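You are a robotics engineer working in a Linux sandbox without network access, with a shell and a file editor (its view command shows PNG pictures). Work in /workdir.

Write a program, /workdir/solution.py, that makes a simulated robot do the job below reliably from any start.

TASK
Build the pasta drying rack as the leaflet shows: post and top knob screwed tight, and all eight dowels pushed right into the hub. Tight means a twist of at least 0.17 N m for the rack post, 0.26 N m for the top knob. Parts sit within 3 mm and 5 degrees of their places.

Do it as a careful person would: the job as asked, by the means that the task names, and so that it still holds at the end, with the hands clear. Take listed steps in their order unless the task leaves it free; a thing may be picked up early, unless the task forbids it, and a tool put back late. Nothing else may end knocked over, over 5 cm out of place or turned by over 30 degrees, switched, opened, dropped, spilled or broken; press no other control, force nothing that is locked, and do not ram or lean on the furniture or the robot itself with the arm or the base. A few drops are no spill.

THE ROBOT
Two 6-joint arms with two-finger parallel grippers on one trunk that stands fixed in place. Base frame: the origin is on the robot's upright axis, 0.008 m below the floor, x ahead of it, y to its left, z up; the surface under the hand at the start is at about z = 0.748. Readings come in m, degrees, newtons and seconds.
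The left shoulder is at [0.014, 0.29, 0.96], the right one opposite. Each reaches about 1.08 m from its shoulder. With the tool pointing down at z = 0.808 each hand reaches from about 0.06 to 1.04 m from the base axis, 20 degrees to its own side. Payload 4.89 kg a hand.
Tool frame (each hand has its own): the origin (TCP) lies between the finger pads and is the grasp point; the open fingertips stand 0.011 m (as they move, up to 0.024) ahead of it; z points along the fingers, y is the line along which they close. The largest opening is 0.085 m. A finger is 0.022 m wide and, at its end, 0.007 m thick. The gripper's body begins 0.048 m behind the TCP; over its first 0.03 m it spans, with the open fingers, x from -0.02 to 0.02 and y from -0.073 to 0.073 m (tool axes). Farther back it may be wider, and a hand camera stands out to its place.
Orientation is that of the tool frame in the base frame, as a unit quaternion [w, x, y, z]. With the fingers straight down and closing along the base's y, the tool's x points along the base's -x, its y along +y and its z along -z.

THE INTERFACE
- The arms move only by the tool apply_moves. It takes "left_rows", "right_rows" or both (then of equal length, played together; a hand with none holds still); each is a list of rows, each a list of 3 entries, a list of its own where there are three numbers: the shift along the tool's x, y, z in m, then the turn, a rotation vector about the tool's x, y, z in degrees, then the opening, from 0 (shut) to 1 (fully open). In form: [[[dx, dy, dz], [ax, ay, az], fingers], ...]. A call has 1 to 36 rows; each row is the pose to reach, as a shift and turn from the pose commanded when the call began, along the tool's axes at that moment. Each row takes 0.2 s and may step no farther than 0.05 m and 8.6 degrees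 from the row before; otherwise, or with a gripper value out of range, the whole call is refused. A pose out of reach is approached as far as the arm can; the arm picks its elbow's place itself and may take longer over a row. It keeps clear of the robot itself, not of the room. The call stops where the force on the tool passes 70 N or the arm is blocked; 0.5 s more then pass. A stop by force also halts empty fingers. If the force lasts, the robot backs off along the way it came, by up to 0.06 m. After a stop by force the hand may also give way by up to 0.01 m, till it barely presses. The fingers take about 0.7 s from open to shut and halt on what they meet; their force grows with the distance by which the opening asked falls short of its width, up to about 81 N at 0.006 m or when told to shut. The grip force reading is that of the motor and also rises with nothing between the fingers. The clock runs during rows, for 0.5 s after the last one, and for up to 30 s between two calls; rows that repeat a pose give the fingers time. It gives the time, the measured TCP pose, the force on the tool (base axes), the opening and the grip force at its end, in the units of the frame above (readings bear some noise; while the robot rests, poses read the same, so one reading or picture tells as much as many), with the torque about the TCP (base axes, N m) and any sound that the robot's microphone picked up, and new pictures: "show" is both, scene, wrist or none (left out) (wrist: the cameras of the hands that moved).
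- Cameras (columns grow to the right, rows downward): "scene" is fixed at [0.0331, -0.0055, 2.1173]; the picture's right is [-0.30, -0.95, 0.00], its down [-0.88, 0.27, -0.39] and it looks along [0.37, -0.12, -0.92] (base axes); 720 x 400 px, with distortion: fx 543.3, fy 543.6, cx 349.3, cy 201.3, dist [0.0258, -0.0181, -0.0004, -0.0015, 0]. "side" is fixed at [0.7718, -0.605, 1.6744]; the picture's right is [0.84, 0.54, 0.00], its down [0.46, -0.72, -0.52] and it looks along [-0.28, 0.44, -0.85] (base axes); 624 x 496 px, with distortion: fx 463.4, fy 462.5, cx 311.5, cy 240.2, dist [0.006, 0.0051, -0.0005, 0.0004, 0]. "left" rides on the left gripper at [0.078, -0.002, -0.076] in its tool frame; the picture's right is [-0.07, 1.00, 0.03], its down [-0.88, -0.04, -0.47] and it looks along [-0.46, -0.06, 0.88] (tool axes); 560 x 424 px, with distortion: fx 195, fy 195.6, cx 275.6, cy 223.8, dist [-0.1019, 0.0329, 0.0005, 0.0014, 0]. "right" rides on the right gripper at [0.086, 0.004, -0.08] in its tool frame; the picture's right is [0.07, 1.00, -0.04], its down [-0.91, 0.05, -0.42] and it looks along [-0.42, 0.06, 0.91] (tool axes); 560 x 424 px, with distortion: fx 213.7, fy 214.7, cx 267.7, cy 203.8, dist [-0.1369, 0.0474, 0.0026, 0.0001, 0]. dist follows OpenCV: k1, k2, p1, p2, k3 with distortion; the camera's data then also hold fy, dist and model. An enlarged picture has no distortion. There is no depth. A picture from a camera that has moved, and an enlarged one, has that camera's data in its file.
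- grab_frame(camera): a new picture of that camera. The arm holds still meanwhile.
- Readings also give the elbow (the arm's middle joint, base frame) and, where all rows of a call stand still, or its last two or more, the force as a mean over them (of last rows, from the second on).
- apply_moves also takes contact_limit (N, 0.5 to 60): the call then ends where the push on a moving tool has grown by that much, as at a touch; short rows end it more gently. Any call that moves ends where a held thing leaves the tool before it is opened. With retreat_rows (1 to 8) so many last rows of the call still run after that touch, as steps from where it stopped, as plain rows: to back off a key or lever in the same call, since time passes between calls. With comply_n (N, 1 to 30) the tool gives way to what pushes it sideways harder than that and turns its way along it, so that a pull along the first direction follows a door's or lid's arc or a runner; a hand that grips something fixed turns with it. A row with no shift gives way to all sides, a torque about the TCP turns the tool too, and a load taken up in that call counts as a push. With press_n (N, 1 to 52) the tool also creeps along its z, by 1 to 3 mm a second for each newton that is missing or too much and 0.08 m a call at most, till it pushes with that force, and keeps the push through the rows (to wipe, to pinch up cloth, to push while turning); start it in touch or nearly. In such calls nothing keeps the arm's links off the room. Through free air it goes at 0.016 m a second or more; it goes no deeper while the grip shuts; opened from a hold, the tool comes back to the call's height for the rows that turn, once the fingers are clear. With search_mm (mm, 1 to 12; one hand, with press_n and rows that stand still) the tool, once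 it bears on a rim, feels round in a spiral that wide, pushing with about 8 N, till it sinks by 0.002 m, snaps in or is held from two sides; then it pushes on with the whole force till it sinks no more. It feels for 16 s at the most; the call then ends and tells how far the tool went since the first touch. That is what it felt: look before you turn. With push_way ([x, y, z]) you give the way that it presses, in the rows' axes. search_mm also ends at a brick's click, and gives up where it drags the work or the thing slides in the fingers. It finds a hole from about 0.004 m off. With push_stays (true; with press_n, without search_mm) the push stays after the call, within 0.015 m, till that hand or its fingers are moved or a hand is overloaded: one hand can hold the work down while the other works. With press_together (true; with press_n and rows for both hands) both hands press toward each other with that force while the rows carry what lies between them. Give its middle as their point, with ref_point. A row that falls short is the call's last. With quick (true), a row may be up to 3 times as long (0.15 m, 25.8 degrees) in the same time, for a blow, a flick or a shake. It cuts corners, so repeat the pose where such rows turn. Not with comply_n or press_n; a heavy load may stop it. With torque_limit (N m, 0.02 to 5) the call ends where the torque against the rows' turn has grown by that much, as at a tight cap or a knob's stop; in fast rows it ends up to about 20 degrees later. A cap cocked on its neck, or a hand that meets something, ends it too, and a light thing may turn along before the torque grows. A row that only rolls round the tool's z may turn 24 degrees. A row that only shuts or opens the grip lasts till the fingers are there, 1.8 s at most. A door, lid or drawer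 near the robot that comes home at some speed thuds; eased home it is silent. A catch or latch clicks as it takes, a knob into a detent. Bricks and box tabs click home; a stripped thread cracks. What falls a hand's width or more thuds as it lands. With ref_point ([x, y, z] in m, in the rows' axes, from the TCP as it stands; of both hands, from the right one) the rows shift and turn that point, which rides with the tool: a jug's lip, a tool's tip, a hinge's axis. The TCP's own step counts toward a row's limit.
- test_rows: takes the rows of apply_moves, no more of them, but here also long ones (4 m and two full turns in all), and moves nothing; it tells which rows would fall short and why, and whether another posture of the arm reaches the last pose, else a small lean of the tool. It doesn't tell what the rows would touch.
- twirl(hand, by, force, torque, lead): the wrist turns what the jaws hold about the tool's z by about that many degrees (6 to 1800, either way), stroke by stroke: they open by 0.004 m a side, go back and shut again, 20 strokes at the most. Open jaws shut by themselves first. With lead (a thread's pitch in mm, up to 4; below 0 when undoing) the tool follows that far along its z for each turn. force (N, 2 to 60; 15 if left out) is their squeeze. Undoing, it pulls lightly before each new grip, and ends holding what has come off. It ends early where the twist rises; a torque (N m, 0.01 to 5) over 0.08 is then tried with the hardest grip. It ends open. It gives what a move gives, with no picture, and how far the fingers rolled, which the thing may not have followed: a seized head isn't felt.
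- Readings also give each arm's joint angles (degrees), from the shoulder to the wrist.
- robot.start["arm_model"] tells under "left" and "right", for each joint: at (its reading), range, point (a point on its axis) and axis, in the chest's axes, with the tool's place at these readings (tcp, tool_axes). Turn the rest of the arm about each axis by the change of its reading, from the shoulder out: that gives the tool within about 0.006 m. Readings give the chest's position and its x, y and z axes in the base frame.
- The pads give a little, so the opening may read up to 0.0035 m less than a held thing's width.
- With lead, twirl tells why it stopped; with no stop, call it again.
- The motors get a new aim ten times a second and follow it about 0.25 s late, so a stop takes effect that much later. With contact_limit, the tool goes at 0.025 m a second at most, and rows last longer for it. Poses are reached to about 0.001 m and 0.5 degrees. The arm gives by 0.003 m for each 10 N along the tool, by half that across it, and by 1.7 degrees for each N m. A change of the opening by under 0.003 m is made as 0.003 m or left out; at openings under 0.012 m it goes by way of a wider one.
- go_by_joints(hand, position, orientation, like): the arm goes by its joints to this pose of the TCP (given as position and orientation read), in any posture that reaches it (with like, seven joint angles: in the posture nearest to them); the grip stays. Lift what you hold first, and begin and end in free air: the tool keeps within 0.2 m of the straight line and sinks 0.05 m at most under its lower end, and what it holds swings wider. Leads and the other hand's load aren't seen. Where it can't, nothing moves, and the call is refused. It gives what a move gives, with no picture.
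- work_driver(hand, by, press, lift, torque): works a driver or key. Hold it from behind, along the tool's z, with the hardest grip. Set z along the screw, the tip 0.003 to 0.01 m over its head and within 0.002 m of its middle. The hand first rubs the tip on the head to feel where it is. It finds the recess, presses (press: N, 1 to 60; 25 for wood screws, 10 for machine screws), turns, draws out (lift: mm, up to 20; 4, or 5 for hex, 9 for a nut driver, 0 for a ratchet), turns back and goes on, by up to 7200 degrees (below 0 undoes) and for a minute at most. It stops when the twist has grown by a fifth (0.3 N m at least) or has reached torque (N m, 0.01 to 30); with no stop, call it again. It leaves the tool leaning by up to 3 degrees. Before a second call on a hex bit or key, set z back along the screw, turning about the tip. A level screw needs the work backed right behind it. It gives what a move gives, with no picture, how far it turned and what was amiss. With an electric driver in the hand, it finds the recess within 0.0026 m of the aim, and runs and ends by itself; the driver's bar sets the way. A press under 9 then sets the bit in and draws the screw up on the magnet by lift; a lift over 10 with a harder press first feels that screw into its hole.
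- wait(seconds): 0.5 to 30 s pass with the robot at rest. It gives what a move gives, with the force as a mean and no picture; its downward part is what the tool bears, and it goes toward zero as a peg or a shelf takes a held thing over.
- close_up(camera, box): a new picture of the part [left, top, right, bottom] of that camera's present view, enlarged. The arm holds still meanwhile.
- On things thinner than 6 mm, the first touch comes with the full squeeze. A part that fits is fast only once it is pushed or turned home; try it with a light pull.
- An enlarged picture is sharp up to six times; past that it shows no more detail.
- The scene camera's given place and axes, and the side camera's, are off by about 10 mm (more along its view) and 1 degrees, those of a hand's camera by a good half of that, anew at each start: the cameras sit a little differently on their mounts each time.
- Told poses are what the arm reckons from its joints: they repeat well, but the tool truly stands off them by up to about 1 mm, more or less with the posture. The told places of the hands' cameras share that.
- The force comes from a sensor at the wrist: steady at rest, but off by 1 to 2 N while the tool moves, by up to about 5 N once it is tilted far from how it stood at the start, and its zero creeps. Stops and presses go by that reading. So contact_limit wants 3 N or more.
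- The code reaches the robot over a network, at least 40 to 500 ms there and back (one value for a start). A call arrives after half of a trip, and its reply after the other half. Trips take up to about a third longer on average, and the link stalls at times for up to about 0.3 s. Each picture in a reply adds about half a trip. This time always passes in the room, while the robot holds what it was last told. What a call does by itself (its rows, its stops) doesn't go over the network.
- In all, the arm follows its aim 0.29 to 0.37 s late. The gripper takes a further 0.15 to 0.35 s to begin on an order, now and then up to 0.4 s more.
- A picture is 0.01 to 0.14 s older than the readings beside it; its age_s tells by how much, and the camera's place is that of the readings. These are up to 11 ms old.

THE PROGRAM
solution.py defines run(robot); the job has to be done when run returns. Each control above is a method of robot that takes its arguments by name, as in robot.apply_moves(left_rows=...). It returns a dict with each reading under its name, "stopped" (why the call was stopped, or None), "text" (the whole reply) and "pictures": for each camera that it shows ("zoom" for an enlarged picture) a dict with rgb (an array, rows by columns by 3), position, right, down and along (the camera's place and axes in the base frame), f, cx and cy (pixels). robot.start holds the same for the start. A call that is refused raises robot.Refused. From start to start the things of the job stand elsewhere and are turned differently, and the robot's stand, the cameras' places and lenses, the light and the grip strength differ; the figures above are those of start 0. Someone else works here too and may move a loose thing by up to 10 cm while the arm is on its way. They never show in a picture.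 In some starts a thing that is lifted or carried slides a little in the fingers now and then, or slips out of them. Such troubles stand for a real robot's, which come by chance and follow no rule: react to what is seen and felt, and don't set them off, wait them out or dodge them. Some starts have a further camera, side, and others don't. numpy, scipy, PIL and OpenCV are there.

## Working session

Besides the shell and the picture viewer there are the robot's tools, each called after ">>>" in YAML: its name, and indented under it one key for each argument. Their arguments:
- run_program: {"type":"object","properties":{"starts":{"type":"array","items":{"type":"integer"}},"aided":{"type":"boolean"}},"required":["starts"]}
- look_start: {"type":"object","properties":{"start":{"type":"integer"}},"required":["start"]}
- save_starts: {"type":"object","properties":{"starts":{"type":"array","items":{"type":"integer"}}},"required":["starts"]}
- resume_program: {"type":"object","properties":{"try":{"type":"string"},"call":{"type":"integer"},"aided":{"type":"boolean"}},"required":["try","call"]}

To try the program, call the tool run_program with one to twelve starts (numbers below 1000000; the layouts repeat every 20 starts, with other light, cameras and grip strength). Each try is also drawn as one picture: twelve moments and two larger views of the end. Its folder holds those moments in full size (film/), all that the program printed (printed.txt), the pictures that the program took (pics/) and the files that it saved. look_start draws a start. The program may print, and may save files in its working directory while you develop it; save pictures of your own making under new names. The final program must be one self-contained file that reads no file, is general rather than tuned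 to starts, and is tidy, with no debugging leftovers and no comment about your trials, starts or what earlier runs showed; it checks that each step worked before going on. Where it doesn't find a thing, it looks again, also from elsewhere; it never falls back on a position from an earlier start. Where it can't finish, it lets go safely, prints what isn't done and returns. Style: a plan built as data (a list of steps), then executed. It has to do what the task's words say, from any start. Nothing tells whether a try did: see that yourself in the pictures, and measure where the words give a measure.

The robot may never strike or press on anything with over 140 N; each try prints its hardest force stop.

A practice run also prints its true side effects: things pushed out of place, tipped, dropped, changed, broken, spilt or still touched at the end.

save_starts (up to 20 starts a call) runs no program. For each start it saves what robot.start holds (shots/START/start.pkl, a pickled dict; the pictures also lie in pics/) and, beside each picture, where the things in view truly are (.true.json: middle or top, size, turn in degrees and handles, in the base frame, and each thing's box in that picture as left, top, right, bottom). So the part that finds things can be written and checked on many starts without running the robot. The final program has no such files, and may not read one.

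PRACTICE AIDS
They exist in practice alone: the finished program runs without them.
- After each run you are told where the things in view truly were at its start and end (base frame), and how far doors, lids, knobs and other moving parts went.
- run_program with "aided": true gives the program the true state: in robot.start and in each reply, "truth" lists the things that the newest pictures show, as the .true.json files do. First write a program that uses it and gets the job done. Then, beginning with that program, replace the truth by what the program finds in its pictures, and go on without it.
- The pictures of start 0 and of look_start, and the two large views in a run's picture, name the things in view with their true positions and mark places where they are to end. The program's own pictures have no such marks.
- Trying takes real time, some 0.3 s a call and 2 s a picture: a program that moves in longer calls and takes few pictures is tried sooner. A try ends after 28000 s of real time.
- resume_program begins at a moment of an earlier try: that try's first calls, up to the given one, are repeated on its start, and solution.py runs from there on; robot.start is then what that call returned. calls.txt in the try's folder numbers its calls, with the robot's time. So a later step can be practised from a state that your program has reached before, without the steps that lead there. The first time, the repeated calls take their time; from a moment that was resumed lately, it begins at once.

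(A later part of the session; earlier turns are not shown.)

View /workdir/viz/ends064.png

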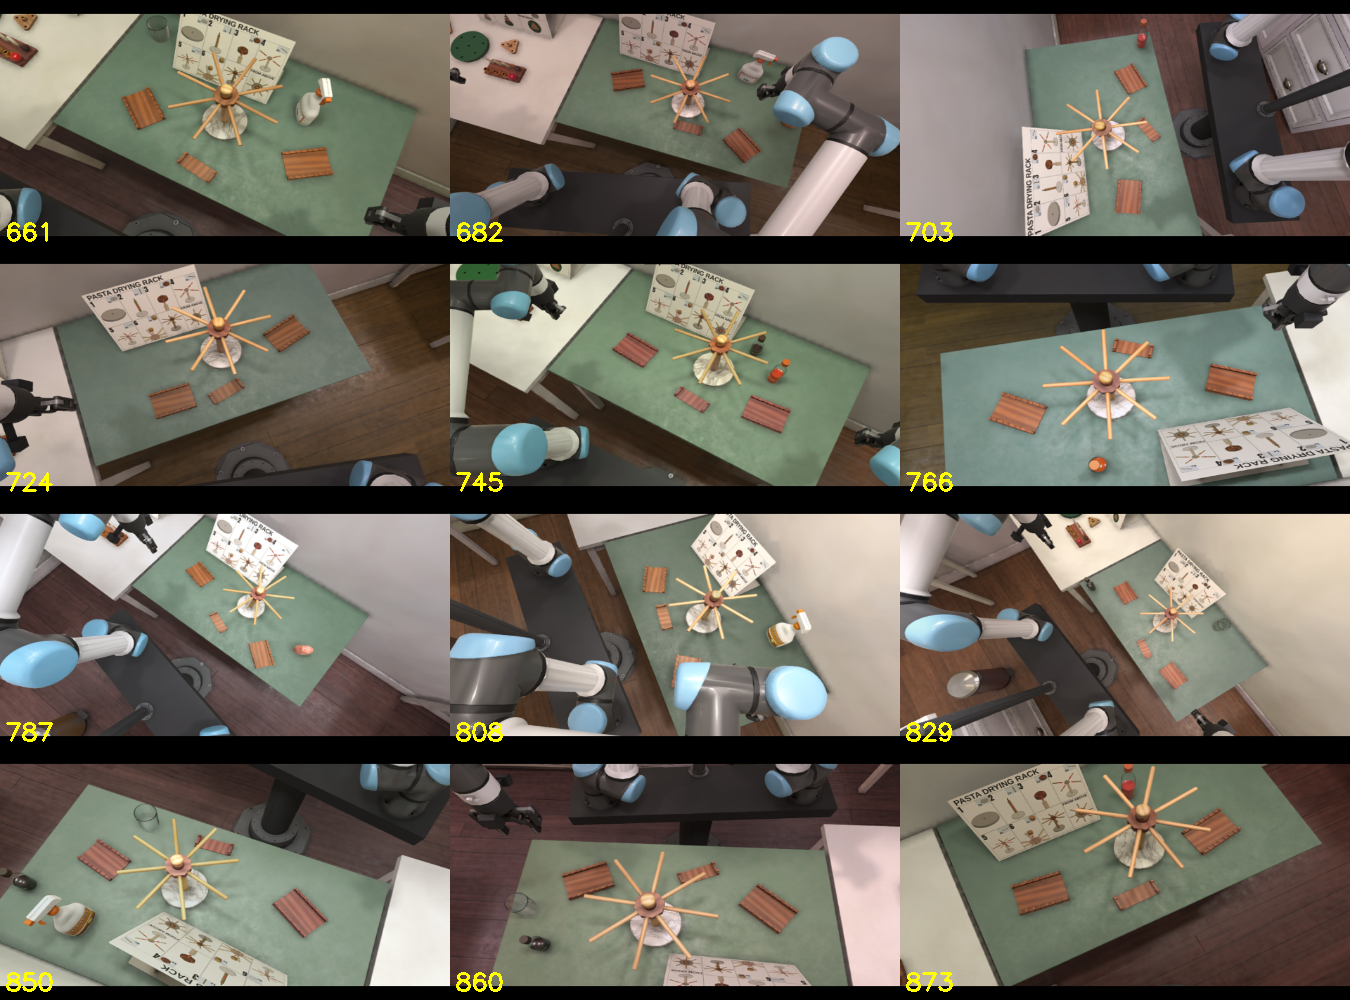

